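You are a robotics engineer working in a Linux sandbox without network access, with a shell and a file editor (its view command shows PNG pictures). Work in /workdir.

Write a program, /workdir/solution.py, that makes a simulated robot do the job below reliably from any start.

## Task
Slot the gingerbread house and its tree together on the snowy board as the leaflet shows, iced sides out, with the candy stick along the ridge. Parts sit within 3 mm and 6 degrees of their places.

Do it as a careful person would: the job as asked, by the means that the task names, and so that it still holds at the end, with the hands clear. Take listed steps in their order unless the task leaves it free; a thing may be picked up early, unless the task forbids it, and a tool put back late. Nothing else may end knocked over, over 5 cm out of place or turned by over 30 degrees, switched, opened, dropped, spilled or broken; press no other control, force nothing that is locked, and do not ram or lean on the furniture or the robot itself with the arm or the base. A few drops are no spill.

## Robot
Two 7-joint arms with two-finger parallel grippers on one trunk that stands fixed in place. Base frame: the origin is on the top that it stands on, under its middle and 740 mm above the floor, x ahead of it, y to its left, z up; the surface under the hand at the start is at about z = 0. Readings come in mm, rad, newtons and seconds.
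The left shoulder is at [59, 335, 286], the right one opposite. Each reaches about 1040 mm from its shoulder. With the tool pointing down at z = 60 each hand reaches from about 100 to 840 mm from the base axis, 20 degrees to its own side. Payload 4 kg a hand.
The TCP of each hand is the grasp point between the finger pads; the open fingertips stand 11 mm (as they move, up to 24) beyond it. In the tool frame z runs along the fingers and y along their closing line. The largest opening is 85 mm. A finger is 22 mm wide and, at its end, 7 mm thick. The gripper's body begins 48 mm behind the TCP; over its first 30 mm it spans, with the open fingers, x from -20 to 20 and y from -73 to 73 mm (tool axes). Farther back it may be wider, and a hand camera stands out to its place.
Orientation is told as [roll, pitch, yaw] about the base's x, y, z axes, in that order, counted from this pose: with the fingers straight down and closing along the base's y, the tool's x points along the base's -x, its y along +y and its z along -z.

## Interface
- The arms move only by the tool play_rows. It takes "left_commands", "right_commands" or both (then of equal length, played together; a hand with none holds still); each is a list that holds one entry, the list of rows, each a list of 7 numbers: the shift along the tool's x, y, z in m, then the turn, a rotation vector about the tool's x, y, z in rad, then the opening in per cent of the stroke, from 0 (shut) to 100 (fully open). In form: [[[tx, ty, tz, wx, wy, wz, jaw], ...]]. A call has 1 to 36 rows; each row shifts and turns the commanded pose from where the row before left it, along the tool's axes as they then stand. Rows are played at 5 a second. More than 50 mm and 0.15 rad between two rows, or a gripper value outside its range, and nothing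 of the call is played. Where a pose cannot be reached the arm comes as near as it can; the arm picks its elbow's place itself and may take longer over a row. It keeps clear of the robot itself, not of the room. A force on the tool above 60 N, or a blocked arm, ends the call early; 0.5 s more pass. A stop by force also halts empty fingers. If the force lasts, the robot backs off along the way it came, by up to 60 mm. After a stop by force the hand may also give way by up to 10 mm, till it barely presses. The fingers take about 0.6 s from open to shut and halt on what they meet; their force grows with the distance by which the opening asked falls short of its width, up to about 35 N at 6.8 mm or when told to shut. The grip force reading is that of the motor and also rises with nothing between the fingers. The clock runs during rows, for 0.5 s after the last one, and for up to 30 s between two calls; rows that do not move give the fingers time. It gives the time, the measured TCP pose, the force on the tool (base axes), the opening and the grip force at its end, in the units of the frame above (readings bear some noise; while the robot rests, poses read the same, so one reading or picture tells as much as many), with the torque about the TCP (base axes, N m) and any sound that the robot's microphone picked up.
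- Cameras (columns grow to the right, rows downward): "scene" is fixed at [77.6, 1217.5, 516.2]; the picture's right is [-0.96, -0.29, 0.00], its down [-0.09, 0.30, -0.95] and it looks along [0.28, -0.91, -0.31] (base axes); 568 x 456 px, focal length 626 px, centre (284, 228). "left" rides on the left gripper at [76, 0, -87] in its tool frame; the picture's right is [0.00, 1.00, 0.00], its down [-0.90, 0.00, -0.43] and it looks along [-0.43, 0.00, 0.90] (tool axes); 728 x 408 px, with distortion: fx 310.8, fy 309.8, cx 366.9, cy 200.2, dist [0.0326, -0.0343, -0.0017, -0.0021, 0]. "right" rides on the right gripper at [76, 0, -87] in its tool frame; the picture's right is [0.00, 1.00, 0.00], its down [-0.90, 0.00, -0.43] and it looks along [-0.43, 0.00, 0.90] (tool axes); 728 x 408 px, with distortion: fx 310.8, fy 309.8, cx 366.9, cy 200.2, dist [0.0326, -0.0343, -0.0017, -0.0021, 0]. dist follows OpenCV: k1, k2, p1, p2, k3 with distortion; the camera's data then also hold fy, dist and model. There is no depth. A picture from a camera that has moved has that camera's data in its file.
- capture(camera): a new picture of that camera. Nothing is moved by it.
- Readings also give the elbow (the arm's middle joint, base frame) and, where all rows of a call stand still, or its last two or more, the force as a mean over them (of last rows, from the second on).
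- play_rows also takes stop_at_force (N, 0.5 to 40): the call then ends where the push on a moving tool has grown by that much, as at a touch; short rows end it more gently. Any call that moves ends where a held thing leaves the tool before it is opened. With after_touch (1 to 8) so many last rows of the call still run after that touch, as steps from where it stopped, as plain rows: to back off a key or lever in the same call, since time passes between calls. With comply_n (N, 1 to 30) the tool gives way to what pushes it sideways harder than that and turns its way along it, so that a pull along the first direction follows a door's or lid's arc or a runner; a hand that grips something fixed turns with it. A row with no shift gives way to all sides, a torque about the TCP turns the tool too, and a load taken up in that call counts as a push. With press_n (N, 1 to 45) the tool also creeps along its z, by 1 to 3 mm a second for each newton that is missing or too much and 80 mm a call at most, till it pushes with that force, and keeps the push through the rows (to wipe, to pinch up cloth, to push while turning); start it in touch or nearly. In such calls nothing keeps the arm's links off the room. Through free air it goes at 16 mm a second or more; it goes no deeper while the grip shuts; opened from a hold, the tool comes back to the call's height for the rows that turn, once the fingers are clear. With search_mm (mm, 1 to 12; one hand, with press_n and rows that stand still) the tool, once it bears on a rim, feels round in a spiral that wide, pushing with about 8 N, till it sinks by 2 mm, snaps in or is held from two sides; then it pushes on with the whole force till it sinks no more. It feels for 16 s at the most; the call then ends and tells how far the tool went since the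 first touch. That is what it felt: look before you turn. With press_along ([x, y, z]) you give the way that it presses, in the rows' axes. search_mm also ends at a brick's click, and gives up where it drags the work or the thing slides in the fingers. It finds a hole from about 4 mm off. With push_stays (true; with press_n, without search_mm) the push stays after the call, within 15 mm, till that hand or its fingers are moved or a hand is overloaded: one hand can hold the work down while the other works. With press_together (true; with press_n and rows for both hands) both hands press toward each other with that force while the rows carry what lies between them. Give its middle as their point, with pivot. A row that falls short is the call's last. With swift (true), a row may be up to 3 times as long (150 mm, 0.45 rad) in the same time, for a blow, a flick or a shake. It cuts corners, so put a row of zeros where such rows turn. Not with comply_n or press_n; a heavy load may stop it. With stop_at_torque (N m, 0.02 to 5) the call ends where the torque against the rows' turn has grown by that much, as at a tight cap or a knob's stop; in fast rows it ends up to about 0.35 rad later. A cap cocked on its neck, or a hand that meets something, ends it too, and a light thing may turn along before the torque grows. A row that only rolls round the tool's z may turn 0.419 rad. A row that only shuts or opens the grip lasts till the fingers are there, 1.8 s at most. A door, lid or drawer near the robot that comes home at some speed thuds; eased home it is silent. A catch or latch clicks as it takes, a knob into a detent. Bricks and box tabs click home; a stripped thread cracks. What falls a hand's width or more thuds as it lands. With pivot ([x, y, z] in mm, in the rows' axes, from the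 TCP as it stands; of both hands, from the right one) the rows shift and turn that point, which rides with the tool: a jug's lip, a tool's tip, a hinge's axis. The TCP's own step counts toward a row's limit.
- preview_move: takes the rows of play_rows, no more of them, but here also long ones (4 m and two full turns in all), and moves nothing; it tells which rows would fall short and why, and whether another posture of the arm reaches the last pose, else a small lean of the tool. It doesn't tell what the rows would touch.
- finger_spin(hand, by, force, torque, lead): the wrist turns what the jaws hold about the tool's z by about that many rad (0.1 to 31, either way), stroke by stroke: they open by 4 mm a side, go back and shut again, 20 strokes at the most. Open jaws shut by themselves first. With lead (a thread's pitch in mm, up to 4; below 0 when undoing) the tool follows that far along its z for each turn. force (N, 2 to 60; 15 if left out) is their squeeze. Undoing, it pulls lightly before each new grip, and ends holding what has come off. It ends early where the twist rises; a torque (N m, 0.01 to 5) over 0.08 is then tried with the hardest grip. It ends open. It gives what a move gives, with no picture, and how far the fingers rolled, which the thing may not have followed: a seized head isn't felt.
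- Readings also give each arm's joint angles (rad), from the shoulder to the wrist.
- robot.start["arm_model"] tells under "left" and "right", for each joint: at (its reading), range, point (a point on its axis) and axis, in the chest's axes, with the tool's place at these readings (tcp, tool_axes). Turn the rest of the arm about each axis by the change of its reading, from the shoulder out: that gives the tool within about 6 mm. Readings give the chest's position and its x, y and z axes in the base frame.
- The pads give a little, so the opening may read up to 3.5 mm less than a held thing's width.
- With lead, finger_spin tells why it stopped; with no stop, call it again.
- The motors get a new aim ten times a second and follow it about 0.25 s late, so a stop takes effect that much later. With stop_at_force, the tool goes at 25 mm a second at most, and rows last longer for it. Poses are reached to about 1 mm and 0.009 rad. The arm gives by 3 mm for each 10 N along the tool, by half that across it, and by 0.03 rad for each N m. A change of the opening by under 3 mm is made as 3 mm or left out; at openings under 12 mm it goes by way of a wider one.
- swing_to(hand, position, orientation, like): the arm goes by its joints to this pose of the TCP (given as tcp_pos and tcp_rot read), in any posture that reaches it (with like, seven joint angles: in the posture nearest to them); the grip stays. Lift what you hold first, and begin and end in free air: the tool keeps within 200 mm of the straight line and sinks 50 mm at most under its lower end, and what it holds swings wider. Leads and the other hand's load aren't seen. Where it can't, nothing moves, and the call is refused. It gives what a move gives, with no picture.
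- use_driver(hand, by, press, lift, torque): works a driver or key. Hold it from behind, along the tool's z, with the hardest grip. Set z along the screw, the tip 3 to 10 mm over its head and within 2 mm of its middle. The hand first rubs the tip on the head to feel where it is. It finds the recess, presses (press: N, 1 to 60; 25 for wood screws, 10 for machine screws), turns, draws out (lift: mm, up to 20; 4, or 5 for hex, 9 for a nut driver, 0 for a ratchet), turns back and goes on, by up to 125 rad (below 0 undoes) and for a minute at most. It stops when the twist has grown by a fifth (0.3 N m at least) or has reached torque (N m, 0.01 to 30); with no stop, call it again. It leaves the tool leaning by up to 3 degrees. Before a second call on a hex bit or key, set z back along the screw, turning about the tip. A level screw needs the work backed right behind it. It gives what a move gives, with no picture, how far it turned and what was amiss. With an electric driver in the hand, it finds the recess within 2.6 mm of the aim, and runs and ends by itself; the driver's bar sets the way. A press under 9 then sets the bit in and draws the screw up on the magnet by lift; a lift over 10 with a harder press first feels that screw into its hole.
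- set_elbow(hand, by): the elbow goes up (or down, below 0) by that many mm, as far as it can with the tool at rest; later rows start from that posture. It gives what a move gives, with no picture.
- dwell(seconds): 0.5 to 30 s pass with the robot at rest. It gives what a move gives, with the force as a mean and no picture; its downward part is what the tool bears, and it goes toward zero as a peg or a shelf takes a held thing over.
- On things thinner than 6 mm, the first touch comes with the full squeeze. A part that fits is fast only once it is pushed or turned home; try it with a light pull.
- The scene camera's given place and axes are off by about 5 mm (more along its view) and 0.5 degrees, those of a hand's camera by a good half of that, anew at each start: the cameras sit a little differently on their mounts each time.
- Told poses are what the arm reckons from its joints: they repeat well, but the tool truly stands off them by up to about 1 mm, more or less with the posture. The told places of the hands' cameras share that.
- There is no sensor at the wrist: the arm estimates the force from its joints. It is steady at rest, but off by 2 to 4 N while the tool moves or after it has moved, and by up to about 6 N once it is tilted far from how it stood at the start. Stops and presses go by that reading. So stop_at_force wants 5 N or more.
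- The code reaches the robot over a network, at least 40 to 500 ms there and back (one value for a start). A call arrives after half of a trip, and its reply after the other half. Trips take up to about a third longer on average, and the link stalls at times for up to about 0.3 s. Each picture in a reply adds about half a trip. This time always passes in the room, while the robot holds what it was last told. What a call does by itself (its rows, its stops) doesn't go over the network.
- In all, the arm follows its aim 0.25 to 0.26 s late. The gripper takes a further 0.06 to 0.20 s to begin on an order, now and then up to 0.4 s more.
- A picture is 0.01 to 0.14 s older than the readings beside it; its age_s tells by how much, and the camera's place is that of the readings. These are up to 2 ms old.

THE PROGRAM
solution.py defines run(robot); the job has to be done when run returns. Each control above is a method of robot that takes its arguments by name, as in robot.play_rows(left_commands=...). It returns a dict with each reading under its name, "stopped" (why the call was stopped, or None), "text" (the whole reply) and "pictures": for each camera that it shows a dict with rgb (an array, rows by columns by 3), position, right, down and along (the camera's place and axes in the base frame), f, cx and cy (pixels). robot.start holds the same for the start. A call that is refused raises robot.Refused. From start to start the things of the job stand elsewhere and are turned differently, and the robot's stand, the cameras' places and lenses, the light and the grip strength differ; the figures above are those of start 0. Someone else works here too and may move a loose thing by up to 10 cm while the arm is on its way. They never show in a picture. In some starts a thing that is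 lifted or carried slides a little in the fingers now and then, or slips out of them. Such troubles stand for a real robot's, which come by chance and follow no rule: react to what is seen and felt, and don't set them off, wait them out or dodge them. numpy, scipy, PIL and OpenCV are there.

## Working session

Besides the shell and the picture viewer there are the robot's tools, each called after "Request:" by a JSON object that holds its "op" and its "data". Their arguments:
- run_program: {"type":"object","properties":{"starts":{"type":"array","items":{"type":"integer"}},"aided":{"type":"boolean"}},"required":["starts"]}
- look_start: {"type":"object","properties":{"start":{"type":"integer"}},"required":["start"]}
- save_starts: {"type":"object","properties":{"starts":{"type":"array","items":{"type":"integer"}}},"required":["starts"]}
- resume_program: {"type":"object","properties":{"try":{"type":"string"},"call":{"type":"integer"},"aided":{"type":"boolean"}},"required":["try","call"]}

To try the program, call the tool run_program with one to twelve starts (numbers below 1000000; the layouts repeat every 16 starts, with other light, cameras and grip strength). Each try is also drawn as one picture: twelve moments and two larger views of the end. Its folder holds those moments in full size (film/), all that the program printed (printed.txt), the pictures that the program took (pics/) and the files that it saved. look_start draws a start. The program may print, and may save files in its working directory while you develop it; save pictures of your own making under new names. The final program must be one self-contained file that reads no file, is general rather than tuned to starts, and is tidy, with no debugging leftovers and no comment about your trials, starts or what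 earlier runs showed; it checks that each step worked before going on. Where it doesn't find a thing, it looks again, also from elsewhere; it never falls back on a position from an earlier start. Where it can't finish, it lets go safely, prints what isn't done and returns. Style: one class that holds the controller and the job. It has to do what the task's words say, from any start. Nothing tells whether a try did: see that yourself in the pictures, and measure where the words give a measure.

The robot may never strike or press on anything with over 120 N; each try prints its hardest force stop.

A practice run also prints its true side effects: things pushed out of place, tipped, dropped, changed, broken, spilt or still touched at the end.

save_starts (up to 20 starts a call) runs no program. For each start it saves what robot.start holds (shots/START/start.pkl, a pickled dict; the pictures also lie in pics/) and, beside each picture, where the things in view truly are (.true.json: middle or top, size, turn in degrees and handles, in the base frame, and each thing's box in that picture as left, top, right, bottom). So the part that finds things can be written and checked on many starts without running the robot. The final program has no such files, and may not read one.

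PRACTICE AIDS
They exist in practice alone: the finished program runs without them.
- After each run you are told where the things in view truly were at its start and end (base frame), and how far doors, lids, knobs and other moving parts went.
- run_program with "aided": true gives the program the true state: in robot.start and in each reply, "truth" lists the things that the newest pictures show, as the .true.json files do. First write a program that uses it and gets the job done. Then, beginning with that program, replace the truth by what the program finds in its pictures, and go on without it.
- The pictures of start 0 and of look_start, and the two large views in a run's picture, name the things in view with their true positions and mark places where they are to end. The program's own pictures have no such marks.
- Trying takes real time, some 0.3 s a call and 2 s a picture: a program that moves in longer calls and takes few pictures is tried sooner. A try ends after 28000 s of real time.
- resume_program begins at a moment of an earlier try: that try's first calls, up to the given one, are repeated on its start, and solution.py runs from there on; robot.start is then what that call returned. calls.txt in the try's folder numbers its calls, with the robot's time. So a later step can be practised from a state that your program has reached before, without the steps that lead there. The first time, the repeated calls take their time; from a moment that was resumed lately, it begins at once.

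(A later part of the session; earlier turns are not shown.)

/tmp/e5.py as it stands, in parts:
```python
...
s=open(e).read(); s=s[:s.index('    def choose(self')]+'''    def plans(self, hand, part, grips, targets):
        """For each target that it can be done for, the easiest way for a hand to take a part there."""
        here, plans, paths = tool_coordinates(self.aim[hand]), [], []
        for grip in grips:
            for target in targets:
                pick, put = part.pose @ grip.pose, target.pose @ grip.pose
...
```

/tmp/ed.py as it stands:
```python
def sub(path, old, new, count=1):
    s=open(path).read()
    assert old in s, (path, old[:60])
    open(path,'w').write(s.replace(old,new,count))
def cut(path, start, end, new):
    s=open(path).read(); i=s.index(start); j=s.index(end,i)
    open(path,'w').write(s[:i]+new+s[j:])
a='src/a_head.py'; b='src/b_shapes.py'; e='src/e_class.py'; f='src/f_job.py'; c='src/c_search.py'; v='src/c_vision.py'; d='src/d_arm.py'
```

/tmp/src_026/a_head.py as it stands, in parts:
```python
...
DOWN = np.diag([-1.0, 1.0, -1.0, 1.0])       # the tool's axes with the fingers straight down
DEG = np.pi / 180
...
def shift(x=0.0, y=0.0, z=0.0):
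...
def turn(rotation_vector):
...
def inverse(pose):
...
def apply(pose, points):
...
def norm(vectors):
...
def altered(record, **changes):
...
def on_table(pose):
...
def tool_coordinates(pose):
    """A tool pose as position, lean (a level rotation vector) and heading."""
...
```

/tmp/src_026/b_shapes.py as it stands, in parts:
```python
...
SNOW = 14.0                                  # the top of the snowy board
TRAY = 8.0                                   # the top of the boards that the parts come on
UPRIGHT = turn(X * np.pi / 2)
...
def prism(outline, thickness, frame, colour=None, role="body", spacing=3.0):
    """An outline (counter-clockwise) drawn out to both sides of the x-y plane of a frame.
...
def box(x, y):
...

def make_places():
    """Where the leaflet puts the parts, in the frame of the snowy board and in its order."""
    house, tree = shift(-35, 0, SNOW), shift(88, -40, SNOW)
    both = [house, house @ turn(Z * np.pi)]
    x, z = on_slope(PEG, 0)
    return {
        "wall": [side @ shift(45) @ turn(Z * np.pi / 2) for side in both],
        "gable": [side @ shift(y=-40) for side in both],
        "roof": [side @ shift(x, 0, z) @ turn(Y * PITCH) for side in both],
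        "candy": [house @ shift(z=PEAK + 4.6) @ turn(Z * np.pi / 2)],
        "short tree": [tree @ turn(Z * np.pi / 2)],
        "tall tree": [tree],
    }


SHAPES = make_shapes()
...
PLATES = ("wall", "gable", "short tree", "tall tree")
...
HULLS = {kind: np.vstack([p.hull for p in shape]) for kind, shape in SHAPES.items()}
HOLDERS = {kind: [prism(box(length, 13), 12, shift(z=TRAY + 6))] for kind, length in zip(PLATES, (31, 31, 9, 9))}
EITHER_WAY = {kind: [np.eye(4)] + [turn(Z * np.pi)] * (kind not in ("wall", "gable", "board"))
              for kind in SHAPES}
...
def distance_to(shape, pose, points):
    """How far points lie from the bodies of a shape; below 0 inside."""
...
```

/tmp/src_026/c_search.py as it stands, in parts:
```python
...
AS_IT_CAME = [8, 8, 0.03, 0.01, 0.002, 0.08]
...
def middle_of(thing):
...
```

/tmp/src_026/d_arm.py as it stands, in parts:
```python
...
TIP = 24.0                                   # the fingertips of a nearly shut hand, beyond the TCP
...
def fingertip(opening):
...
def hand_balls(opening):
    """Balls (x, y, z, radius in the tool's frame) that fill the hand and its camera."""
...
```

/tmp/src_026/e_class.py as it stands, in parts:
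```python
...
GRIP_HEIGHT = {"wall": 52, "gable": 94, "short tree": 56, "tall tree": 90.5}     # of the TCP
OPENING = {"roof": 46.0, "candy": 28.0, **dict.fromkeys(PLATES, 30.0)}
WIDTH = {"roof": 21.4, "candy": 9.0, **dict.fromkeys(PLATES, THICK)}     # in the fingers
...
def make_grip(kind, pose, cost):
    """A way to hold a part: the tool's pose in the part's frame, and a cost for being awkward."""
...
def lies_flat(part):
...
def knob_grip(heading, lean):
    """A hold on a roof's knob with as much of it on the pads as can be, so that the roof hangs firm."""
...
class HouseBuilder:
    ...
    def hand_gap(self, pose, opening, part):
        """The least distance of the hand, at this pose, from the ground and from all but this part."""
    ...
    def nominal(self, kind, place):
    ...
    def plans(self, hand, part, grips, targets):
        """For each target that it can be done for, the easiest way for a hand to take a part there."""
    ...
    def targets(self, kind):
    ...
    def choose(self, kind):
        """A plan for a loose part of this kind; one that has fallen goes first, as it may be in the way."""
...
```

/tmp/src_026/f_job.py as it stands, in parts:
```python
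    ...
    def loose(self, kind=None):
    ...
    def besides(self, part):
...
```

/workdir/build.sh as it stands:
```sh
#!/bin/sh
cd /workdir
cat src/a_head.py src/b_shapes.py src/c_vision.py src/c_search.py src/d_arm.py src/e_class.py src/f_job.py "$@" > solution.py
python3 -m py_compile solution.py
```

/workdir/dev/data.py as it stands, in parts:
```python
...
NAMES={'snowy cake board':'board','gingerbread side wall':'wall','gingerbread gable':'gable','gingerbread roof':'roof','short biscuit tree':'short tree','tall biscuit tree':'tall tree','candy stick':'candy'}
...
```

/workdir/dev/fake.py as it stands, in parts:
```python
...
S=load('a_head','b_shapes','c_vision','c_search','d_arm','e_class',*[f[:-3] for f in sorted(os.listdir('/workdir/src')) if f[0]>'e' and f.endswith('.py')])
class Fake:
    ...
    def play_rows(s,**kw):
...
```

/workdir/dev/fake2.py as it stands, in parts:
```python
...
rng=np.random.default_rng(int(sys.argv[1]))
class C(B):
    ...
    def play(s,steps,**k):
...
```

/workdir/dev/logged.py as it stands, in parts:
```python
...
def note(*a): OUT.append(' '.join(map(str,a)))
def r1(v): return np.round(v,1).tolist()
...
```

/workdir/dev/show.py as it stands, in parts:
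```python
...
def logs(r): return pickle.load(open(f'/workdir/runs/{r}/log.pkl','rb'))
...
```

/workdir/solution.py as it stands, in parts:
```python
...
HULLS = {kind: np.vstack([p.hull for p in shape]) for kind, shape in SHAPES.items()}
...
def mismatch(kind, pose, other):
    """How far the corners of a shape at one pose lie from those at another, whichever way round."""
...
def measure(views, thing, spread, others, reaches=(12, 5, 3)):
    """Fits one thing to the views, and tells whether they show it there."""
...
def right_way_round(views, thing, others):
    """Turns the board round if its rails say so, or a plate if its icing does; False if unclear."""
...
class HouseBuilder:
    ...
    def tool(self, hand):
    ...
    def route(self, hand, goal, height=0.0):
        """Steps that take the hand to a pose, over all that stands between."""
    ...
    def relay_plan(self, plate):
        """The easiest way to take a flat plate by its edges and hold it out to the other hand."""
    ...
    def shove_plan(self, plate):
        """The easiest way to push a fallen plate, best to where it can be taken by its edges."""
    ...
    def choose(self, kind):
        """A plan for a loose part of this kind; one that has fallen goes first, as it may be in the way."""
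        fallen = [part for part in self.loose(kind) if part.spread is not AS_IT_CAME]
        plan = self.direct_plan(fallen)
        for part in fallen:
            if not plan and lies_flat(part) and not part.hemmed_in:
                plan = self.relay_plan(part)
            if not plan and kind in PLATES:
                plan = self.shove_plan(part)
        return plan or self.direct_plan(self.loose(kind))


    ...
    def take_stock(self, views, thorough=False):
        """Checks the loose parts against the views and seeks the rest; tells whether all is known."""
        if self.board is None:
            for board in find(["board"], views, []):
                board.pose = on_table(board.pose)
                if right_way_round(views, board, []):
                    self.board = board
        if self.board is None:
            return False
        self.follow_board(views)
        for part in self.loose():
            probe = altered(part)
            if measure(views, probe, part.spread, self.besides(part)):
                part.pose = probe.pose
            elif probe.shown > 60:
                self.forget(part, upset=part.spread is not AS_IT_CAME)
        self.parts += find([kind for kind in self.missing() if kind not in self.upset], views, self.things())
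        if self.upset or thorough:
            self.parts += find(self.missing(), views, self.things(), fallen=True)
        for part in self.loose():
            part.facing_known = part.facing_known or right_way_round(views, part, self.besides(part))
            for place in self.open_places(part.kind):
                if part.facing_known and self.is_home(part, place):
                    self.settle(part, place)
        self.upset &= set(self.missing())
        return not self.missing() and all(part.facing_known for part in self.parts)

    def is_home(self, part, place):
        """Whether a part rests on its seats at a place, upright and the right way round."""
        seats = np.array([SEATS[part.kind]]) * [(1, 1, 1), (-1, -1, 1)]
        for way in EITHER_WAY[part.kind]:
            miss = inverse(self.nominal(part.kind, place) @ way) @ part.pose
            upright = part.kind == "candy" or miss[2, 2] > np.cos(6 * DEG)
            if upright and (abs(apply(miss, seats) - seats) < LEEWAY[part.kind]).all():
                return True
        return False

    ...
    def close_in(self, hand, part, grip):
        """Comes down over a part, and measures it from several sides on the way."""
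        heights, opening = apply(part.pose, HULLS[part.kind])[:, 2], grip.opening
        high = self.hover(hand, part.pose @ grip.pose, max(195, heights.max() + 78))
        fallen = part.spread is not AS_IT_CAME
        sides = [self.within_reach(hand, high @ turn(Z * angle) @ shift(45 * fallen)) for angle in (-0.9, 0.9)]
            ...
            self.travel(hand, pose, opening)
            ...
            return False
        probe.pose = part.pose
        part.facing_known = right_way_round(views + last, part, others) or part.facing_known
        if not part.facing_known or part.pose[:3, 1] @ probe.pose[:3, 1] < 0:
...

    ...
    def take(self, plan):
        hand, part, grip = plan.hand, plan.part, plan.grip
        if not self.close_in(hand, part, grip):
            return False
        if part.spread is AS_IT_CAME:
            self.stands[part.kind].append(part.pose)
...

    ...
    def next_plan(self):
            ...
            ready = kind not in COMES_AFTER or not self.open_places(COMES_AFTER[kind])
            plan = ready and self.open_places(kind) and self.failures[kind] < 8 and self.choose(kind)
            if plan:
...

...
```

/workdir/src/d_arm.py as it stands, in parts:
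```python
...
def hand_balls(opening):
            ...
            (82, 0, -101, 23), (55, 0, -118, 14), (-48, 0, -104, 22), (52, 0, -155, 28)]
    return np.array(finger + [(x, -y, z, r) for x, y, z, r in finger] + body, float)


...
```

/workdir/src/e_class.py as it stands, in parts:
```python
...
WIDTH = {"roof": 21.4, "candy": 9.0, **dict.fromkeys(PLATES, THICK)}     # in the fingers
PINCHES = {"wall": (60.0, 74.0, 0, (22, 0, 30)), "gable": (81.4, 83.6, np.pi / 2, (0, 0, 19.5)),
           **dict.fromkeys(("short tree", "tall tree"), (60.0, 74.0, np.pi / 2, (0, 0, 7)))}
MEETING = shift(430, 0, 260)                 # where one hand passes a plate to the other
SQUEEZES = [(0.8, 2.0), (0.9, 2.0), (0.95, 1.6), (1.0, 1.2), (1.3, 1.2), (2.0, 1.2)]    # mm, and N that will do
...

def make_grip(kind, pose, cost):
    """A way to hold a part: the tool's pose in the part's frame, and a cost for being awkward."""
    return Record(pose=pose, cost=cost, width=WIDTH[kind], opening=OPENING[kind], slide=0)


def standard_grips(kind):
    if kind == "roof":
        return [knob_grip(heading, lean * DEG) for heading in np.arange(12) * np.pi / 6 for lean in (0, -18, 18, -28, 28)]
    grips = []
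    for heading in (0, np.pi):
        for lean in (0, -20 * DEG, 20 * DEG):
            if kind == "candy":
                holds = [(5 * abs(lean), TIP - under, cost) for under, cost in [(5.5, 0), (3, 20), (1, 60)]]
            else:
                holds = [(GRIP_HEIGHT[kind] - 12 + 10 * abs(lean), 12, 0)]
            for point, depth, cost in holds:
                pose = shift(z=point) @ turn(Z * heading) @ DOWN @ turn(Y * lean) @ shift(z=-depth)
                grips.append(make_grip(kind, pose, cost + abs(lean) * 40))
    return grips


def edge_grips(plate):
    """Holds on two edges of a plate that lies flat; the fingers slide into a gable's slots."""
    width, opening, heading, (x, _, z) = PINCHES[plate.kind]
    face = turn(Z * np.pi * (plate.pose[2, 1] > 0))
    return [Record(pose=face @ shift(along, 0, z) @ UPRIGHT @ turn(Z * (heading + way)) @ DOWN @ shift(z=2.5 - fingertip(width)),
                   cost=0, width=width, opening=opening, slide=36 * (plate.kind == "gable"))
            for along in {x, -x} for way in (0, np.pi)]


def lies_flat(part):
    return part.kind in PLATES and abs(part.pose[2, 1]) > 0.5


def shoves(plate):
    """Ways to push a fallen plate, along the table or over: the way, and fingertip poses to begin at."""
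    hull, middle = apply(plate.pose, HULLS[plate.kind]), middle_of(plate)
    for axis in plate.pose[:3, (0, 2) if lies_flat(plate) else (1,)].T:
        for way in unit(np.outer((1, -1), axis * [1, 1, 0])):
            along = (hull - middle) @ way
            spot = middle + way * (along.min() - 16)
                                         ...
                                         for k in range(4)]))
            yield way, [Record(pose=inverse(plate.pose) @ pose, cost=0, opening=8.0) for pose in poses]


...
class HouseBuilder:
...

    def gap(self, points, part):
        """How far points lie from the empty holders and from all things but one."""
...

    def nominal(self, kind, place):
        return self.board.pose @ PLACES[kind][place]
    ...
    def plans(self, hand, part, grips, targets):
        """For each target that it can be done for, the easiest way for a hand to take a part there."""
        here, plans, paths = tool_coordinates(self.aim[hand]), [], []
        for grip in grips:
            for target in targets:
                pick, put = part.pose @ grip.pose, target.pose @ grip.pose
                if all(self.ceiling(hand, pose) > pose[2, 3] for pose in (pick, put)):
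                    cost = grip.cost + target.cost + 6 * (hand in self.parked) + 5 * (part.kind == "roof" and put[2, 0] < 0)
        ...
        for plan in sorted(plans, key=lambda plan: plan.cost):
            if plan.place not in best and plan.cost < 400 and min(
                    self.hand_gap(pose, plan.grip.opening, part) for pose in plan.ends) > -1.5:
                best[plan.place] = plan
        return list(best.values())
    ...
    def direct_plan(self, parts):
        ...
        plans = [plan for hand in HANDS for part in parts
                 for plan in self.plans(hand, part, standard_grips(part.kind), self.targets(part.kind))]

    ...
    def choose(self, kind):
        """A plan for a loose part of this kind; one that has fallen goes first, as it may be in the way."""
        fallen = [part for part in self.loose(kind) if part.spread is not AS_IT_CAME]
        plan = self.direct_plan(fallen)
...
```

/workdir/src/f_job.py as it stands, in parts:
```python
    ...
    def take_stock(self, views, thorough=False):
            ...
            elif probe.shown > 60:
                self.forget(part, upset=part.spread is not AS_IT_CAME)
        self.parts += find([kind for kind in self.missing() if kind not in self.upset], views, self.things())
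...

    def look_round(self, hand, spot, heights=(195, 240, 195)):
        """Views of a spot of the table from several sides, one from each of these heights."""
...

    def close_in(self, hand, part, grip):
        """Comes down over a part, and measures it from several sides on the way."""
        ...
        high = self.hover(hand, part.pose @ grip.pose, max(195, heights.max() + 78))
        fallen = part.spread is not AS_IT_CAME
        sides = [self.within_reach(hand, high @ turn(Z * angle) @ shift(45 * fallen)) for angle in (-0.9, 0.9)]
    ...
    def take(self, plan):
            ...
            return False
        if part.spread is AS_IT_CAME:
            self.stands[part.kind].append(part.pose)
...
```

View /tmp/v.png

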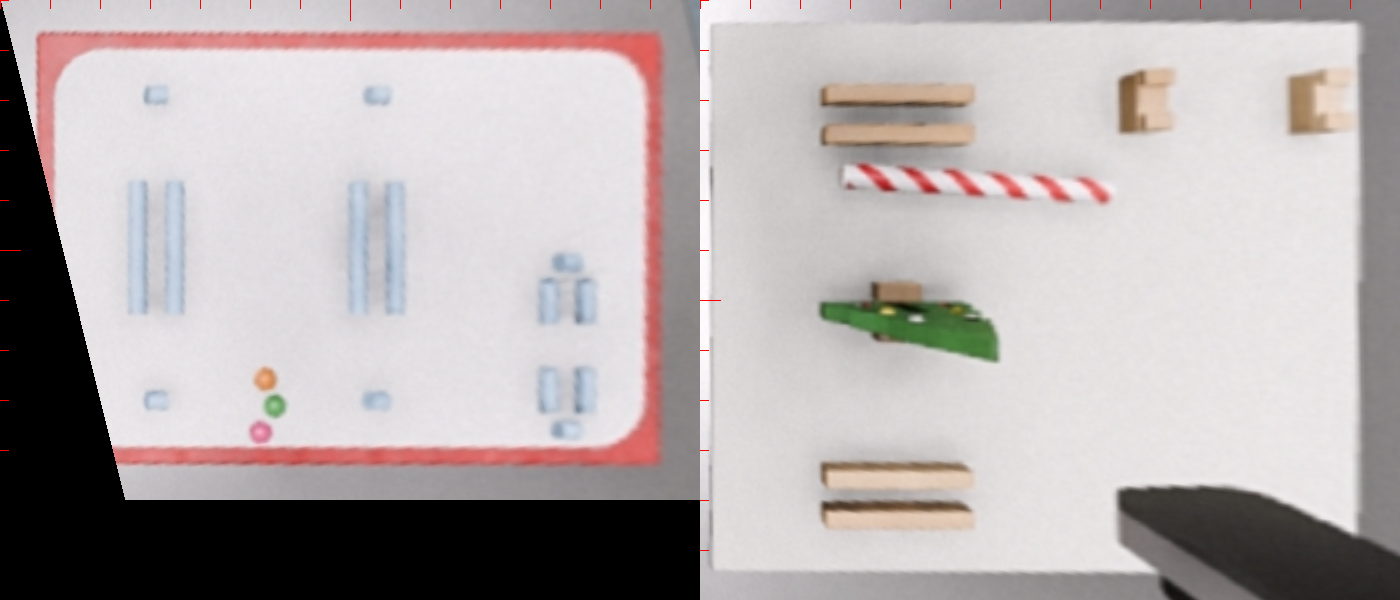

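```bash
cd /workdir; cat > /tmp/e1.py <<'E'
exec(open('/tmp/ed.py').read())
sub(b,'''HOLDERS = {kind: [prism(box(length, 13), 12, shift(z=TRAY + 6))] for kind, length in zip(PLATES, (31, 31, 9, 9))}
''','''FITTINGS = blocks((0, 0, 123, 83, SNOW), (88, -40, 12, 39, 22), (-35, -64, 8, 16, 22),     # of the snowy board
                  *[(x, y, 12 - 7 * bool(y), 27 - 23 * bool(y), 22) for x in (-80, 10) for y in (-62.5, 0, 62.5)])
TRAYS = {"short tree": make_tray(-1), "tall tree": make_tray(1) + blocks((100, 85, 6, 13, 24), (170, 85, 6, 13, 24))}
''')
sub(b,'''def make_places():''','''def blocks(*rows):
    """Boxes on the table, each given by its middle, half its length and width, and its height."""
    return [prism(box(length, width), top, shift(x, y, top / 2), spacing=100) for x, y, length, width, top in rows]


def make_tray(side):
    """A tray with its holders, seen from its tree: y leads to its gable, and its middle lies to one side."""
    return blocks((60 * side, 5, 135, 115, TRAY), (0, 0, 9, 13, 20), (0, 80, 31, 13, 20), (0, -75, 31, 13, 20))


def make_places():''')
cut(e,'def make_grip(','def lies_flat(','''def make_grip(kind, pose, cost):
    """A way to hold a part: the tool's pose in the part's frame, and a cost for being awkward."""
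    return Record(pose=pose, cost=cost, width=WIDTH[kind], opening=OPENING[kind], slide=0)


def standard_grips(kind):
    if kind == "roof":
        return [knob_grip(heading, lean * DEG) for heading in np.arange(12) * np.pi / 6 for lean in (0, -18, 18, -28, 28)]
    grips = []
    for heading in (0, np.pi):
        for lean in (0, -20 * DEG, 20 * DEG):
            if kind == "candy":
                holds = [(5 * abs(lean), TIP - under, cost) for under, cost in [(5.5, 0), (3, 10), (1, 60)]]
            else:
                holds = [(GRIP_HEIGHT[kind] - 12 + 10 * abs(lean), 12, 0)]
            for point, depth, cost in holds:
                pose = shift(z=point) @ turn(Z * heading) @ DOWN @ turn(Y * lean) @ shift(z=-depth)
                grips.append(make_grip(kind, pose, cost + abs(lean) * 40))
    return grips


def face_grips(part):
    """The standard grips; for a fallen part also narrower ones, and those off its middle."""
    grips = standard_grips(part.kind)
    if has_fallen(part):
        grips += [altered(grip, pose=shift(x) @ grip.pose, cost=grip.cost + abs(x) / 2)
                  for grip in grips for x in OFF_MIDDLE.get(part.kind, ())]
        grips += [altered(grip, opening=grip.width + 9, cost=grip.cost + 8) for grip in grips]
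    return grips


def edge_grips(plate):
    """Holds on two edges of a plate that lies flat; the fingers slide into a gable's slots."""
    width, heading, z, offsets = PINCHES[plate.kind]
    face, slide = turn(Z * np.pi * (plate.pose[2, 1] > 0)), 36 * (plate.kind == "gable")
    return [Record(pose=face @ shift(x, 0, z) @ UPRIGHT @ turn(Z * (heading + way)) @ DOWN @ shift(z=under - fingertip(width)),
                   cost=abs(x) + 20 * (2.5 - under) + 10 * (room == 7), width=width, opening=width + room, slide=slide)
            for x in offsets for way in (0, np.pi) for under in (2.5, 1) for room in ((2.2,) if slide else (14, 7))]


def has_fallen(part):
    return part.spread is not AS_IT_CAME


''')
cut(e,'PINCHES = ','MEETING =','''OFF_MIDDLE = {"candy": (-32, -16, 16, 32), "wall": (-22, 22)}            # where else they may be held
PINCHES = {"wall": (60.0, 0, 30, (-22, 22, -42, 42)),                    # width, heading, height, offsets
           "gable": (81.4, np.pi / 2, 19.5, (0,)),
           **dict.fromkeys(("short tree", "tall tree"), (60.0, np.pi / 2, 7, (0,)))}
''')
sub(e,'cost=0, opening=8.0) for pose in poses]','cost=0, width=8.0, opening=8.0, slide=0) for pose in poses]')
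cut(e,'    def gap(self','    def nominal(','''    def obstacles(self, part):
        """Shapes and poses of the trays, of the board's fittings and of all things but one."""
        found = [(SHAPES[thing.kind][:2], thing.pose) for thing in self.besides(part)] + [(FITTINGS, self.board.pose)]
        stands = {kind: self.stands[kind] + [other.pose for other in self.loose(kind) if not has_fallen(other)]
                  for kind in PLATES}
        for kind, tray in TRAYS.items():
            for tree in stands[kind][-1:]:
                for gable in stands["gable"]:
                    x, y, _ = apply(inverse(tree), gable[:3, 3])
                    if np.hypot(x, abs(y) - 80) < 15:
                        found.append((tray, on_table(tree @ turn(Z * np.pi * (y < 0)))))
        return found

    def gap(self, points, part):
        """How far points lie from the table and from the obstacles on it."""
        return np.min([distance_to(shape, pose, points) for shape, pose in self.obstacles(part)
                       if norm(pose[:3, 3] - points[0]) < 350] + [points[:, 2]], 0)

    def hand_gaps(self, part, pose, grips):
        """For each grip on a part at a pose, the least room that the hand has, open or shut."""
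        centres, radii = [], []
        for grip in grips:
            balls = np.vstack([hand_balls(grip.opening), hand_balls(grip.width)[:8]])
            tips = balls[abs(balls[:, 3] - 3.5) < 0.1]
            lanes = [apply(pose @ shift(z=-grip.slide * share) @ grip.pose, tips[:, :3]) for share in (0.5, 1)]
            centres.append(np.vstack([apply(pose @ grip.pose, balls[:, :3])] + lanes))
            radii.append(np.r_[balls[:, 3], tips[:, 3], tips[:, 3]])
        return (self.gap(np.vstack(centres), part).reshape(len(grips), -1) - radii).min(1)

''')
sub(e,'''        here, plans, paths = tool_coordinates(self.aim[hand]), [], []
        for grip in grips:
''','''        here, plans, paths = tool_coordinates(self.aim[hand]), [], []
        grips = [altered(grip, cost=grip.cost + 10 * max(2.5 - room, 0) * has_fallen(part))
                 for grip, room in zip(grips, self.hand_gaps(part, part.pose, grips)) if room > -1.5]
        for grip in sorted(grips, key=lambda grip: grip.cost)[:60]:
''')
sub(e,'''            if plan.place not in best and plan.cost < 400 and min(
                    self.hand_gap(pose, plan.grip.opening, part) for pose in plan.ends) > -1.5:
''','''            if plan.place not in best and plan.cost < 400 and self.hand_gaps(part, plan.pose, [plan.grip]) > -1.5:
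''')
sub(e,'self.plans(hand, part, standard_grips(part.kind), self.targets(part.kind))]','self.plans(hand, part, face_grips(part), self.targets(part.kind))]')
sub(e,'fallen = [part for part in self.loose(kind) if part.spread is not AS_IT_CAME]','fallen = [part for part in self.loose(kind) if has_fallen(part)]')
sub(f,'upset=part.spread is not AS_IT_CAME','upset=has_fallen(part)')
sub(f,'fallen = part.spread is not AS_IT_CAME','fallen = has_fallen(part)')
sub(f,'if part.spread is AS_IT_CAME:','if not has_fallen(part):')
sub(d,'''    return np.array(finger + [(x, -y, z, r) for x, y, z, r in finger] + body, float)''','''    return np.array([(x, side * y, z, r) for x, y, z, r in finger for side in (1, -1)] + body, float)''')
E
python3 /tmp/e1.py; cat > /tmp/t24.py <<'E'
import sys,time; sys.path.insert(0,'/workdir/dev'); sys.path.insert(0,'/tmp')
import show
from fake import *
def state(run,call,n):
    L=show.logs(run); l=[l for l in L if l['call']>call][0]
    f=Fake(n); b=f.b=S.HouseBuilder(f); T=[S.Record(**t) for t in l['things']]
    for t in T:
        if t.kind!='board' and list(t.spread)==list(S.AS_IT_CAME): t.spread=S.AS_IT_CAME
    b.board=[t for t in T if t.kind=='board'][0]; b.parts=[t for t in T if t.kind!='board']
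    first=[l for l in L if len(l['things'])==10][0]
    for t in first['things']:
        if t['kind']!='board' and not any(p.spread is S.AS_IT_CAME and S.norm((p.pose-t['pose'])[:3,3])<20 for p in b.parts): b.stands[t['kind']].append(t['pose'])
    return b
def tell(p): return p and f"{p.action.__name__} {p.hand} cost {p.cost:.0f} grip {(S.tool_coordinates(p.grip.pose)*[1,1,1,57,57,57]).round()} o{p.grip.opening}"
if __name__=='__main__':
    for run,call,n,kind in [('027_start44',178,1004,'candy'),('027_start44',199,1004,'candy'),('027_start45',137,1005,'roof'),('026_start5',45,5,'wall'),('026_start5',83,5,'wall'),('026_start2',41,2,'wall'),('026_start2',189,2,'tall tree'),('025_start7',200,7,'gable')]:
        b=state(run,call,n); t=time.time(); p=b.choose(kind); q=[x for x in b.loose(kind) if S.has_fallen(x)]
        print(run,call,[S.middle_of(x).round() for x in q],len(b.obstacles(None)),tell(p),p and S.has_fallen(p.part),round(time.time()-t,1))
E
python3 /tmp/t24.py; python3 dev/fake.py 2 0 5 1004
```

```text
027_start44 178 [array([233., 140.,  10.])] 13 fetch right cost 96 grip [  0.   0.  23.   0.  -0. 179.] o28.0 True 0.7
027_start44 199 [array([237., 135.,  12.])] 13 fetch right cost 36 grip [ 16.   0.  21.   0.  -0. 179.] o28.0 True 1.0
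027_start45 137 [array([ 550., -150.,   20.])] 12 fetch left cost 5 grip [ 0.  0. 32.  0. -0. 90.] o46.0 True 0.8
026_start5 45 [array([ 530., -268.,    9.])] 13 relay right cost 72 grip [-42.  17.  30. -90.   0. 179.] o74.0 True 0.2
026_start5 83 [] 12 fetch left cost 4 grip [ 0.  0. 52.  0. -0.  0.] o30.0 False 0.1
026_start2 41 [] 12 fetch right cost 5 grip [  0.   0.  52.   0.  -0. 179.] o30.0 False 0.1
026_start2 189 [] 12 None None 0.0
025_start7 200 [array([ 544., -330.,    8.])] 13 shove right cost -0 grip [  80.  -25.   52.   95.    2. -178.] o8.0 True 0.4
0 t 311 {'joint': (0.15, 'wall', 'r7'), 'miss': (-0.0, 'tall tree', ''), 'leaf': (69.06, 'tall tree', '')} r4/0 r7/0 r5/0 r5/0 r15/18 r22/28 r78/20 r4/0 r5/0 
5 t 325 {'joint': (0.1, 'candy', 'l4'), 'miss': (-0.0, 'tall tree', ''), 'leaf': (62.75, 'gable', '')} r4/0 r7/0 r5/0 r7/0 r11/18 l12/0 l30/0 l4/0 l5/0 
1004 t 307 {'joint': (0.21, 'wall', 'l7'), 'miss': (-0.0, 'tall tree', ''), 'leaf': (71.82, 'tall tree', '')} r4/0 r8/0 r5/0 r5/0 r14/18 r21/28 r17/0 r4/0 r5/0 
```

```bash
cd /workdir; cat > /tmp/t25.py <<'E'
import sys; sys.path.insert(0,'/tmp')
from t24 import *
import glob
from data import NAMES
for run in sorted(glob.glob('runs/02[1-7]*')):
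    run=run[5:]
    try: L=show.logs(run)
    except Exception: continue
    out=[]; seen=set()
    for i,l in enumerate(L[:-1]):
        if l['tag']=='close_in' and L[i+1]['tag']!='close_in' or (l['tag']=='look_round' and L[i+1]['tag']=='close_in'):
            for t in L[i+1]['things']:
                if t['kind'] in S.PLATES+('candy',) and list(t['spread'])==list(S.ANY_WAY):
                    m=S.middle_of(S.Record(**t)); T=[x for x in l['truth'] if NAMES.get(x['name'])==t['kind']]
                    if T:
                        x=min(T,key=lambda x:S.norm(m-x['centre'])); e=(m-x['centre']).round(1)
                        key=(l['tag'],tuple(x['centre']))
                        if key not in seen and S.norm(l['tool'][:2,3]-m[:2])<120: out.append(f"{l['tag'][0]}:{t['kind'][0]}{e.tolist()}".replace(' ',''))
                        seen.add(key)
    if out: print(run,' '.join(out[:7]))
E
python3 /tmp/t25.py
```

```text
021_start0 l:t[0.6,0.5,-0.2] l:g[-0.6,0.9,0.2] l:c[0.2,0.3,2.4] c:c[0.0,0.3,0.1]
021_start3 l:t[-0.6,-1.7,0.5] c:g[1.0,0.4,1.8]
021_start6 l:s[-0.7,0.3,0.5] l:w[0.2,-0.4,0.3] c:w[-0.6,-0.3,-0.0] l:g[0.2,-0.2,-1.8]
024_start2 l:w[-1.1,-0.6,-0.0] c:w[-0.2,-0.6,0.9] l:s[-0.5,-0.2,0.6]
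024_start4 l:g[-0.7,-0.9,1.1] l:t[-0.9,-0.5,1.1] c:g[4.6,4.2,7.2] l:g[-0.8,-0.4,2.1] l:t[-1.4,-0.1,2.6] c:g[5.5,3.4,6.3] l:g[-0.5,-0.8,1.9]
024_start7 l:g[0.5,0.2,1.1] c:g[-7.3,-6.3,-0.3] l:g[0.1,0.2,0.6] c:g[-7.8,-6.2,0.4]
024_start9 l:w[-0.1,0.3,-0.7] c:w[-0.1,0.3,-0.7]
025_start2 l:w[-0.9,-0.4,-0.8] l:s[-0.4,0.3,-0.0] l:t[0.5,0.1,1.1]
025_start4 l:w[-0.2,-0.7,-0.9] l:s[-0.4,0.2,0.3] l:t[-1.0,-0.8,0.7]
025_start5 l:w[-0.2,0.2,-0.4] l:w[-0.2,0.5,-0.8] c:w[-0.3,-0.2,-1.1] l:s[-0.2,0.6,-1.8]
025_start7 c:g[-7.6,-6.0,-0.7] l:g[0.3,-0.5,-0.5] c:g[-8.8,-5.3,0.0] l:g[0.7,0.1,-0.5] c:g[-8.3,-4.6,0.1] l:s[0.6,-0.0,0.8] l:t[0.3,0.7,0.1]
026_start2 l:w[-0.3,-0.4,-0.2]
026_start5 l:w[-0.4,-0.0,-0.2] l:s[0.9,0.1,0.3] l:t[0.4,0.3,0.9] l:w[-0.6,-0.3,-0.6]
026_start7 l:w[-0.1,-0.4,-0.1]
027_start44 l:c[-3.9,4.7,-3.0] c:c[-3.2,3.2,1.1]
```

```bash
cd /workdir; cat > /tmp/e2.py <<'E'
exec(open('/tmp/ed.py').read())
sub(f,'''            if measure(views, probe, part.spread, self.besides(part)):
                part.pose = probe.pose
            elif probe.shown > 60:''','''            if measure(views, probe, part.spread, self.besides(part)):
                if not has_fallen(part) or mismatch(part.kind, part.pose, probe.pose) > 7:
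                    part.pose = probe.pose
            elif probe.shown > 60:''')
sub(f,'''        for part in self.loose():
            part.facing_known = part.facing_known or right_way_round(views, part, self.besides(part))
''','''        for part in self.loose():
            self.lay_on_top(part)
            part.facing_known = part.facing_known or right_way_round(views, part, self.besides(part))
''')
sub(f,'''    def is_home(self, part, place):''','''    def lay_on_top(self, part):
        """Raises a fallen part by as much as it seems to have sunk into what it lies on."""
        if has_fallen(part):
            sunk = -self.gap(apply(part.pose, HULLS[part.kind]), part).min()
            part.pose = shift(z=np.clip(sunk, 0, 3)) @ part.pose

    def is_home(self, part, place):''')
sub(f,'''        probe.pose = part.pose
        part.facing_known =''','''        self.lay_on_top(part)
        probe.pose = part.pose
        part.facing_known =''')
sub(f,'''        if not self.close_in(hand, part, grip):
            return False
''','''        if not self.close_in(hand, part, grip) or self.hand_gaps(part, part.pose, [grip]) < -2.5:
            return False
''')
sub(e,'''        for part in fallen:
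            if not plan and lies_flat(part) and not part.hemmed_in:
                plan = self.relay_plan(part)
            if not plan and kind in PLATES:
                plan = self.shove_plan(part)
''','''        for plate in fallen * (kind in PLATES):
            ways = [self.relay_plan] * lies_flat(plate) + [self.shove_plan]
            for way in ways[::-1] if plate.hemmed_in else ways:
                plan = plan or way(plate)
''')
sub(f,'self.failures[kind] < 8','self.failures[kind] < 10')
E
python3 /tmp/e2.py; cat > dev/drop2.py <<'E'

# ---- development only: lets go of parts on the way, to rehearse the recovery
_Base=Logged
class Logged(_Base):
    def __init__(s,robot):
        super().__init__(robot); s.rng=np.random.default_rng(int(robot.start['pictures']['left']['rgb'].astype(int).sum())%9973+SEED); s.drops=list(DROP_KINDS); s.story=[]
    def travel(s,hand,goal,opening=None):
        if s.held and s.held.kind in s.drops and not has_fallen(s.held) and sys._getframe(1).f_code.co_name=='bring':
            kind=s.held.kind; s.drops.remove(kind); was=s.jaw[hand]
            rows=s.rows(hand,s.route(hand,goal)); k=int(s.rng.integers(1,max(2,min(9,len(rows)-1))))
            rows=[(r[:6]+[was+(25 if i>=k else 0)],p) for i,(r,p) in enumerate(rows[:k+2])]
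            s.now=s.robot.play_rows(**{hand+'_commands':[[r for r,_ in rows]]}); s.aim[hand]=s.tool(hand)
            s.jaw[hand]=was+25; s.play({hand:[(s.aim[hand],None,5)]*2+[(s.aim[hand],was*.85,5)]*3}); s.now=dict(s.now,stopped='left')
            note('DROPPED',kind,k,r1(s.aim[hand][:3,3])); s.story.append('| '+kind+':')
            return False
        return super().travel(hand,goal,opening)
    def carry_out(s,plan):
        fallen=has_fallen(plan.part)
        if fallen: s.story.append(f"{'fetch' if plan.action==s.fetch else 'relay' if plan.action==s.relay else 'shove'}@{s.robot.n}/{np.degrees(np.arccos(plan.part.pose[2,2])):.0f}")
        super().carry_out(plan)
        if fallen and plan.part.place is not None: s.story.append('OK')
    def next_plan(s):
        for k in SKIP: s.failures[k]=99
        return super().next_plan()
    def build(s):
        try: super().build()
        finally: print(' '.join(s.story))
DROP_KINDS=['wall','gable','gable','short tree','tall tree']; SKIP=['roof','candy']; SEED=0
E
python3 /tmp/t24.py; python3 dev/fake.py 2 0 ; python3 dev/fake2.py 1 4; ./build.sh dev/logged.py dev/drop2.py; tail -1 solution.py
```

```text
027_start44 178 [array([233., 140.,  10.])] 13 fetch right cost 96 grip [  0.   0.  23.   0.  -0. 179.] o28.0 True 1.0
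027_start44 199 [array([237., 135.,  12.])] 13 fetch right cost 36 grip [ 16.   0.  21.   0.  -0. 179.] o28.0 True 1.3
027_start45 137 [array([ 550., -150.,   20.])] 12 fetch left cost 5 grip [ 0.  0. 32.  0. -0. 90.] o46.0 True 1.1
0 t 311 {'joint': (0.15, 'wall', 'r7'), 'miss': (-0.0, 'tall tree', ''), 'leaf': (69.06, 'tall tree', '')} r4/0 r7/0 r5/0 r5/0 r15/18 r22/28 r78/20 r4/0 r5/0 
DROP_KINDS=['wall','gable','gable','short tree','tall tree']; SKIP=['roof','candy']; SEED=0
Traceback (most recent call last):
  File "/tmp/t24.py", line 17, in <module>
    b=state(run,call,n); t=time.time(); p=b.choose(kind); q=[x for x in b.loose(kind) if S.has_fallen(x)]
                                          ~~~~~~~~^^^^^^
  File "S", line 1215, in choose
TypeError: can't multiply sequence by non-int of type 'numpy.bool'
Traceback (most recent call last):
  File "/workdir/dev/fake2.py", line 28, in <module>
    with contextlib.redirect_stdout(io.StringIO()): b.build()
                                                    ~~~~~~~^^
  File "S", line 1669, in build
  File "/workdir/dev/fake.py", line 58, in next_plan
    p=super().next_plan()
  File "S", line 1637, in next_plan
  File "S", line 1215, in choose
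TypeError: can't multiply sequence by non-int of type 'numpy.bool'
```

```bash
cd /workdir; cat > /tmp/e3.py <<'E'
exec(open('/tmp/ed.py').read())
sub(e,'ways = [self.relay_plan] * lies_flat(plate) + [self.shove_plan]','ways = [self.relay_plan, self.shove_plan] if lies_flat(plate) else [self.shove_plan]')
E
python3 /tmp/e3.py; python3 /tmp/t24.py | tail -5; python3 dev/fake2.py 1 4; ./build.sh dev/logged.py dev/drop2.py; tail -1 solution.py
```

```text
026_start5 45 [array([ 530., -268.,    9.])] 13 relay right cost 72 grip [-42.  17.  30. -90.   0. 179.] o74.0 True 0.2
026_start5 83 [] 12 fetch left cost 4 grip [ 0.  0. 52.  0. -0.  0.] o30.0 False 0.1
026_start2 41 [] 12 fetch right cost 5 grip [  0.   0.  52.   0.  -0. 179.] o30.0 False 0.1
026_start2 189 [] 12 None None 0.0
025_start7 200 [array([ 544., -330.,    8.])] 13 shove right cost -0 grip [  80.  -25.   52.   95.    2. -178.] o8.0 True 0.3
0 wall {'joint': (0.23, 'wall', 'l7'), 'leaf': (58.35, 'relay', '')} l26/90 -> True r4/0 []
1 gable {'joint': (-0.15, 'relay', 'l7'), 'leaf': (57.32, 'relay', '')} r3/0 r7/0 r19/90 -> True r13/0 []
2 short tree {'joint': (0.23, 'short tree', 'r7'), 'leaf': (65.55, 'relay', '')} r21/90 -> True []
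3 tall tree {'joint': (0.13, 'relay', 'l6'), 'leaf': (60.38, 'relay', '')} l4/0 l6/90 -> True []
DROP_KINDS=['wall','gable','gable','short tree','tall tree']; SKIP=['roof','candy']; SEED=0
```

Request:
{"op": "run_program", "data": {"starts": [0,1,2,3], "aided": true}}

```text
start 0: the program ran to its end; ended at 974 s after 643 calls; force stops 0; side effects: none; picture: runs/028_start0/film.png
truly, at the start (base frame, mm): snowy cake board middle [460.0, 23.0, 11.0], turned 39.0 degrees; gingerbread side wall middle [677.0, -136.0, 38.0], turned 132.0 degrees; gingerbread gable middle [561.0, -239.0, 62.0], turned 132.0 degrees; gingerbread roof middle [735.0, -261.0, 18.0], turned 132.0 degrees; short biscuit tree middle [621.0, -186.0, 40.0], turned 132.0 degrees; gingerbread side wall middle [336.0, 209.0, 38.0], turned 135.0 degrees; gingerbread gable middle [226.0, 99.0, 62.0], turned 135.0 degrees; gingerbread roof middle [214.0, 274.0, 18.0], turned 135.0 degrees; tall biscuit tree middle [283.0, 156.0, 51.0], turned 135.0 degrees; candy stick middle [127.0, 191.0, 25.0], turned -136.0 degrees; second gingerbread board middle [237.0, 194.0, 12.0], turned 135.0 degrees
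truly, at the end (base frame, mm): snowy cake board middle [454.0, 18.0, 11.0], turned 40.0 degrees; gingerbread side wall middle [389.0, -35.0, 44.0], turned -50.0 degrees; gingerbread gable middle [456.0, -112.0, 18.0], turned 75.0 degrees; gingerbread roof middle [735.0, -261.0, 18.0], turned 132.0 degrees; short biscuit tree middle [546.0, 44.0, 46.0], turned 130.0 degrees; gingerbread side wall middle [441.0, 8.0, 21.0], turned 130.0 degrees; gingerbread gable middle [441.0, -34.0, 76.0], turned 49.0 degrees; gingerbread roof middle [214.0, 274.0, 18.0], turned 135.0 degrees; tall biscuit tree middle [546.0, 43.0, 57.0], turned 40.0 degrees; candy stick middle [127.0, 191.0, 25.0], turned -134.0 degrees; gingerbread leaflet middle [277.0, -211.0, 133.0], turned 140.0 degrees
Not in place: wall, gable, gable, roof, roof, candy
| wall: | gable: | short tree: fetch@228/0 OK | tall tree: relay@276/93 OK shove@338/98 relay@350/89 OK | gable: fetch@424/0 fetch@509/7 fetch@566/7 OK shove@617/103

start 1: the program ran to its end; ended at 794 s after 478 calls; force stops 0; side effects: none; picture: runs/028_start1/film.png
truly, at the start (base frame, mm): snowy cake board middle [455.0, -9.0, 11.0], turned 27.0 degrees; gingerbread side wall middle [665.0, -127.0, 38.0], turned 136.0 degrees; gingerbread gable middle [558.0, -239.0, 62.0], turned 136.0 degrees; gingerbread roof middle [733.0, -247.0, 18.0], turned 136.0 degrees; short biscuit tree middle [613.0, -181.0, 40.0], turned 136.0 degrees; gingerbread side wall middle [336.0, 209.0, 38.0], turned 135.0 degrees; gingerbread gable middle [226.0, 99.0, 62.0], turned 135.0 degrees; gingerbread roof middle [214.0, 274.0, 18.0], turned 135.0 degrees; tall biscuit tree middle [283.0, 156.0, 51.0], turned 135.0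 degrees; candy stick middle [127.0, 191.0, 25.0], turned -136.0 degrees; gingerbread leaflet middle [221.0, -191.0, 133.0], turned 138.0 degrees; first gingerbread board middle [653.0, -226.0, 10.0], turned 136.0 degrees; second gingerbread board middle [237.0, 194.0, 12.0], turned 135.0 degrees
truly, at the end (base frame, mm): snowy cake board middle [450.0, 23.0, 11.0], turned 25.0 degrees; gingerbread side wall middle [460.0, 26.0, 44.0], turned 115.0 degrees; gingerbread gable middle [441.0, -97.0, 14.0], turned 81.0 degrees; gingerbread roof middle [733.0, -247.0, 18.0], turned 136.0 degrees; short biscuit tree middle [551.0, -70.0, 4.0], turned 111.0 degrees; gingerbread side wall middle [378.0, -12.0, 44.0], turned -64.0 degrees; gingerbread gable middle [402.0, 43.0, 68.0], turned -155.0 degrees; gingerbread roof middle [214.0, 274.0, 18.0], turned 135.0 degrees; tall biscuit tree middle [283.0, 156.0, 51.0], turned 135.0 degrees; candy stick middle [127.0, 191.0, 25.0], turned -133.0 degrees
Not in place: gable, roof, roof, candy, short tree, tall tree
| wall: fetch@45/0 fetch@63/1 OK | gable: relay@138/95 fetch@313/3 OK | gable: shove@361/81 shove@373/85 | short tree: shove@407/82 shove@428/85 shove@441/85 shove@453/85

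start 2: the program ran to its end; ended at 408 s after 266 calls; force stops 0; side effects: none; picture: runs/028_start2/film.png
truly, at the start (base frame, mm): snowy cake board middle [504.0, -24.0, 11.0], turned 138.0 degrees; gingerbread side wall middle [703.0, -161.0, 38.0], turned 132.0 degrees; gingerbread gable middle [588.0, -266.0, 62.0], turned 132.0 degrees; gingerbread roof middle [762.0, -286.0, 18.0], turned 132.0 degrees; short biscuit tree middle [648.0, -212.0, 40.0], turned 132.0 degrees; gingerbread side wall middle [371.0, 173.0, 38.0], turned 135.0 degrees; gingerbread gable middle [262.0, 64.0, 62.0], turned 135.0 degrees; gingerbread roof middle [250.0, 238.0, 18.0], turned 135.0 degrees; tall biscuit tree middle [318.0, 120.0, 51.0], turned 135.0 degrees; candy stick middle [163.0, 156.0, 25.0], turned -136.0 degrees; gingerbread leaflet middle [273.0, -195.0, 133.0], turned 135.0 degrees; second gingerbread board middle [272.0, 159.0, 12.0], turned 135.0 degrees; first gingerbread board middle [684.0, -260.0, 10.0], turned 132.0 degrees
truly, at the end (base frame, mm): snowy cake board middle [504.0, -24.0, 11.0], turned 138.0 degrees; gingerbread side wall middle [563.0, -77.0, 44.0], turned 47.0 degrees; gingerbread gable middle [557.0, -17.0, 68.0], turned 138.0 degrees; gingerbread roof middle [762.0, -286.0, 18.0], turned 132.0 degrees; short biscuit tree middle [532.0, -30.0, 42.0], turned 32.0 degrees; gingerbread side wall middle [496.0, -16.0, 44.0], turned -133.0 degrees; gingerbread gable middle [502.0, -76.0, 68.0], turned -42.0 degrees; gingerbread roof middle [250.0, 238.0, 18.0], turned 135.0 degrees; tall biscuit tree middle [318.0, 120.0, 51.0], turned 135.0 degrees; candy stick middle [163.0, 156.0, 25.0], turned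 -134.0 degrees
Not in place: roof, roof, candy, short tree, tall tree
| wall: fetch@41/1 fetch@59/0 OK | gable: fetch@128/3 OK | gable: fetch@183/3 OK | short tree:

start 3: the program ran to its end; ended at 1100 s after 670 calls; force stops 0; side effects: none; picture: runs/028_start3/film.png
truly, at the start (base frame, mm): snowy cake board middle [486.0, 28.0, 11.0], turned -62.0 degrees; gingerbread side wall middle [371.0, -173.0, 38.0], turned 45.0 degrees; gingerbread gable middle [262.0, -64.0, 62.0], turned 45.0 degrees; gingerbread roof middle [151.0, -153.0, 18.0], turned -131.0 degrees; short biscuit tree middle [318.0, -120.0, 40.0], turned 45.0 degrees; gingerbread side wall middle [704.0, 159.0, 38.0], turned 45.0 degrees; gingerbread gable middle [594.0, 269.0, 62.0], turned 45.0 degrees; gingerbread roof middle [778.0, 308.0, 18.0], turned 73.0 degrees; tall biscuit tree middle [651.0, 212.0, 51.0], turned 45.0 degrees; candy stick middle [686.0, 368.0, 25.0], turned 135.0 degrees; first gingerbread board middle [272.0, -159.0, 10.0], turned 45.0 degrees; gingerbread leaflet middle [275.0, 235.0, 133.0], turned 37.0 degrees
truly, at the end (base frame, mm): snowy cake board middle [492.0, 15.0, 11.0], turned -63.0 degrees; gingerbread side wall middle [506.0, -16.0, 22.0], turned 27.0 degrees; gingerbread gable middle [497.0, 54.0, 30.0], turned 116.0 degrees; gingerbread roof middle [151.0, -153.0, 18.0], turned -131.0 degrees; short biscuit tree middle [433.0, 94.0, 31.0], turned 26.0 degrees; gingerbread side wall middle [515.0, -30.0, 32.0], turned 25.0 degrees; gingerbread gable middle [594.0, 269.0, 62.0], turned 45.0 degrees; gingerbread roof middle [778.0, 308.0, 18.0], turned 73.0 degrees; tall biscuit tree middle [651.0, 212.0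, 51.0], turned 45.0 degrees; candy stick middle [686.0, 368.0, 25.0], turned 136.0 degrees; gingerbread leaflet middle [275.0, 235.0, 133.0], turned 37.0 degrees
Not in place: wall, wall, gable, gable, roof, roof, candy, short tree, tall tree
| wall: fetch@52/3 OK | gable: fetch@122/13 OK relay@185/101 relay@259/99 shove@310/100 relay@349/96 OK relay@447/59 shove@471/60 relay@508/59 shove@535/60 | short tree:
```

```bash
cd /workdir; python3 /tmp/tf.py 028_start0 25 230 look_at_load squeeze | cut -c1-170
```

```text
29 close_in True wall s0.91 err[-0.3,0.2,0] tilt0
31 take True right wall f[0.2,1.2,-3.4]
DROPPED wall 2 [441.4,66.6,106.1]
34 bring False board s0.99 err[0.7,-0.1,0.0] tilt0
   ! 50 86.0 stopped in row 1 (right hand): the arm was blocked; the commanded pose is now the measured one []
50 bring False board s0.98 err[0.5,-0.1,0.0] tilt0
66 bring True board s1.00 err[-0.2,-0.5,0.0] tilt0
   ! 67 107.4 stopped in row 5 (right hand): force
69 slot_in False off[-1.8,1.9,22.9,-0.1,-0.2,-0.3] f[1.6,0.8,-1.5]
85 bring True board s0.99 err[0.2,0.4,0.0] tilt0
   ! 86 130.3 stopped in row 6 (right hand): the held thing left the tool; the commanded pose is now the measured one []
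88 slot_in False off[-5.0,-1.8,17.4,0.6,-0.4,0.5] f[-1.4,1.9,-2.3]
104 bring True board s1.00 err[0.2,0.6,0.0] tilt0
   ! 105 152.9 stopped in row 5 (right hand): force
107 slot_in False off[2.3,-0.5,12.6,0.2,0.6,0.1] f[0.4,0.7,-1.3]
   ! 110 159.4 stopped in row 9 (right hand): force
121 stock miss ['wall']
132 stock miss []
132 next_plan  wall right place 0 cost 4 grip [0,0,52.0,0,0,179.1]
139 close_in True wall s0.91 err[0,-1.5,-0.1] tilt1
141 take True right wall f[0.4,1.8,-2.7]
148 bring True board s1.00 err[0.1,0.5,0.0] tilt0
151 slot_in True off[-0.8,0,0,-0.4,0,0.3] f[1.4,1.2,2.2]
165 stock miss []
165 check True wall s0.32 err[-0.2,-10.9,2.0] tilt20 place 0 off[0,0,0,0,0,0.0]
165 next_plan  wall right place 1 cost 7 grip [0,0,52.0,0,0,0.0]
171 close_in True wall s0.85 err[0.6,-0.4,0.0] tilt0
173 take True right wall f[0.8,-0.1,-1.3]
180 bring True board s0.93 err[0.5,0.2,0.0] tilt0
183 slot_in True off[0.2,0.6,-3.1,-0.1,0.1,-0.1] f[1.0,0.5,3.2]
188 check True wall s0.82 err[0.8,0.1,0.0] tilt0 place 1 off[0,0,0,0,0,0.0]
188 next_plan  gable right place 0 cost 5 grip [0,0,94.0,0,0,179.1]
194 close_in True gable s0.92 err[-0.8,-0.2,0.3] tilt0
196 take True right gable f[0.1,1.7,-3.0]
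DROPPED gable 6 [489.5,-102.8,178.7]
199 bring False board s0.89 err[0.5,0,0.0] tilt0
208 stock gable s0.94 err[0.5,-2.8,0.8] tilt79F  miss []
208 stock gable s0.94 err[0.5,-2.8,0.8] tilt79F wall s0.96 err[-0.7,-1.0,-0.9] tilt99F  miss []
208 next_plan  short tree right place 0 cost 3 grip [0,0,56.0,0,0,0.0]
214 close_in True short tree s0.84 err[0.3,-0.7,0.0] tilt0
216 take True right short tree f[0.3,1.0,-2.0]
DROPPED short tree 3 [560.2,4.9,133.8]
219 bring False board s0.79 err[0.5,0.5,0.0] tilt0
228 stock gable s0.94 err[0.5,-2.8,0.8] tilt79F wall s0.96 err[-0.7,-1.0,-0.9] tilt99F short tree s0.83 err[0.3,0.4,1.3] tilt0F  miss []
228 next_plan  short tree right place 0 cost 2 grip [0,0,56.0,0,0,0.0]
```

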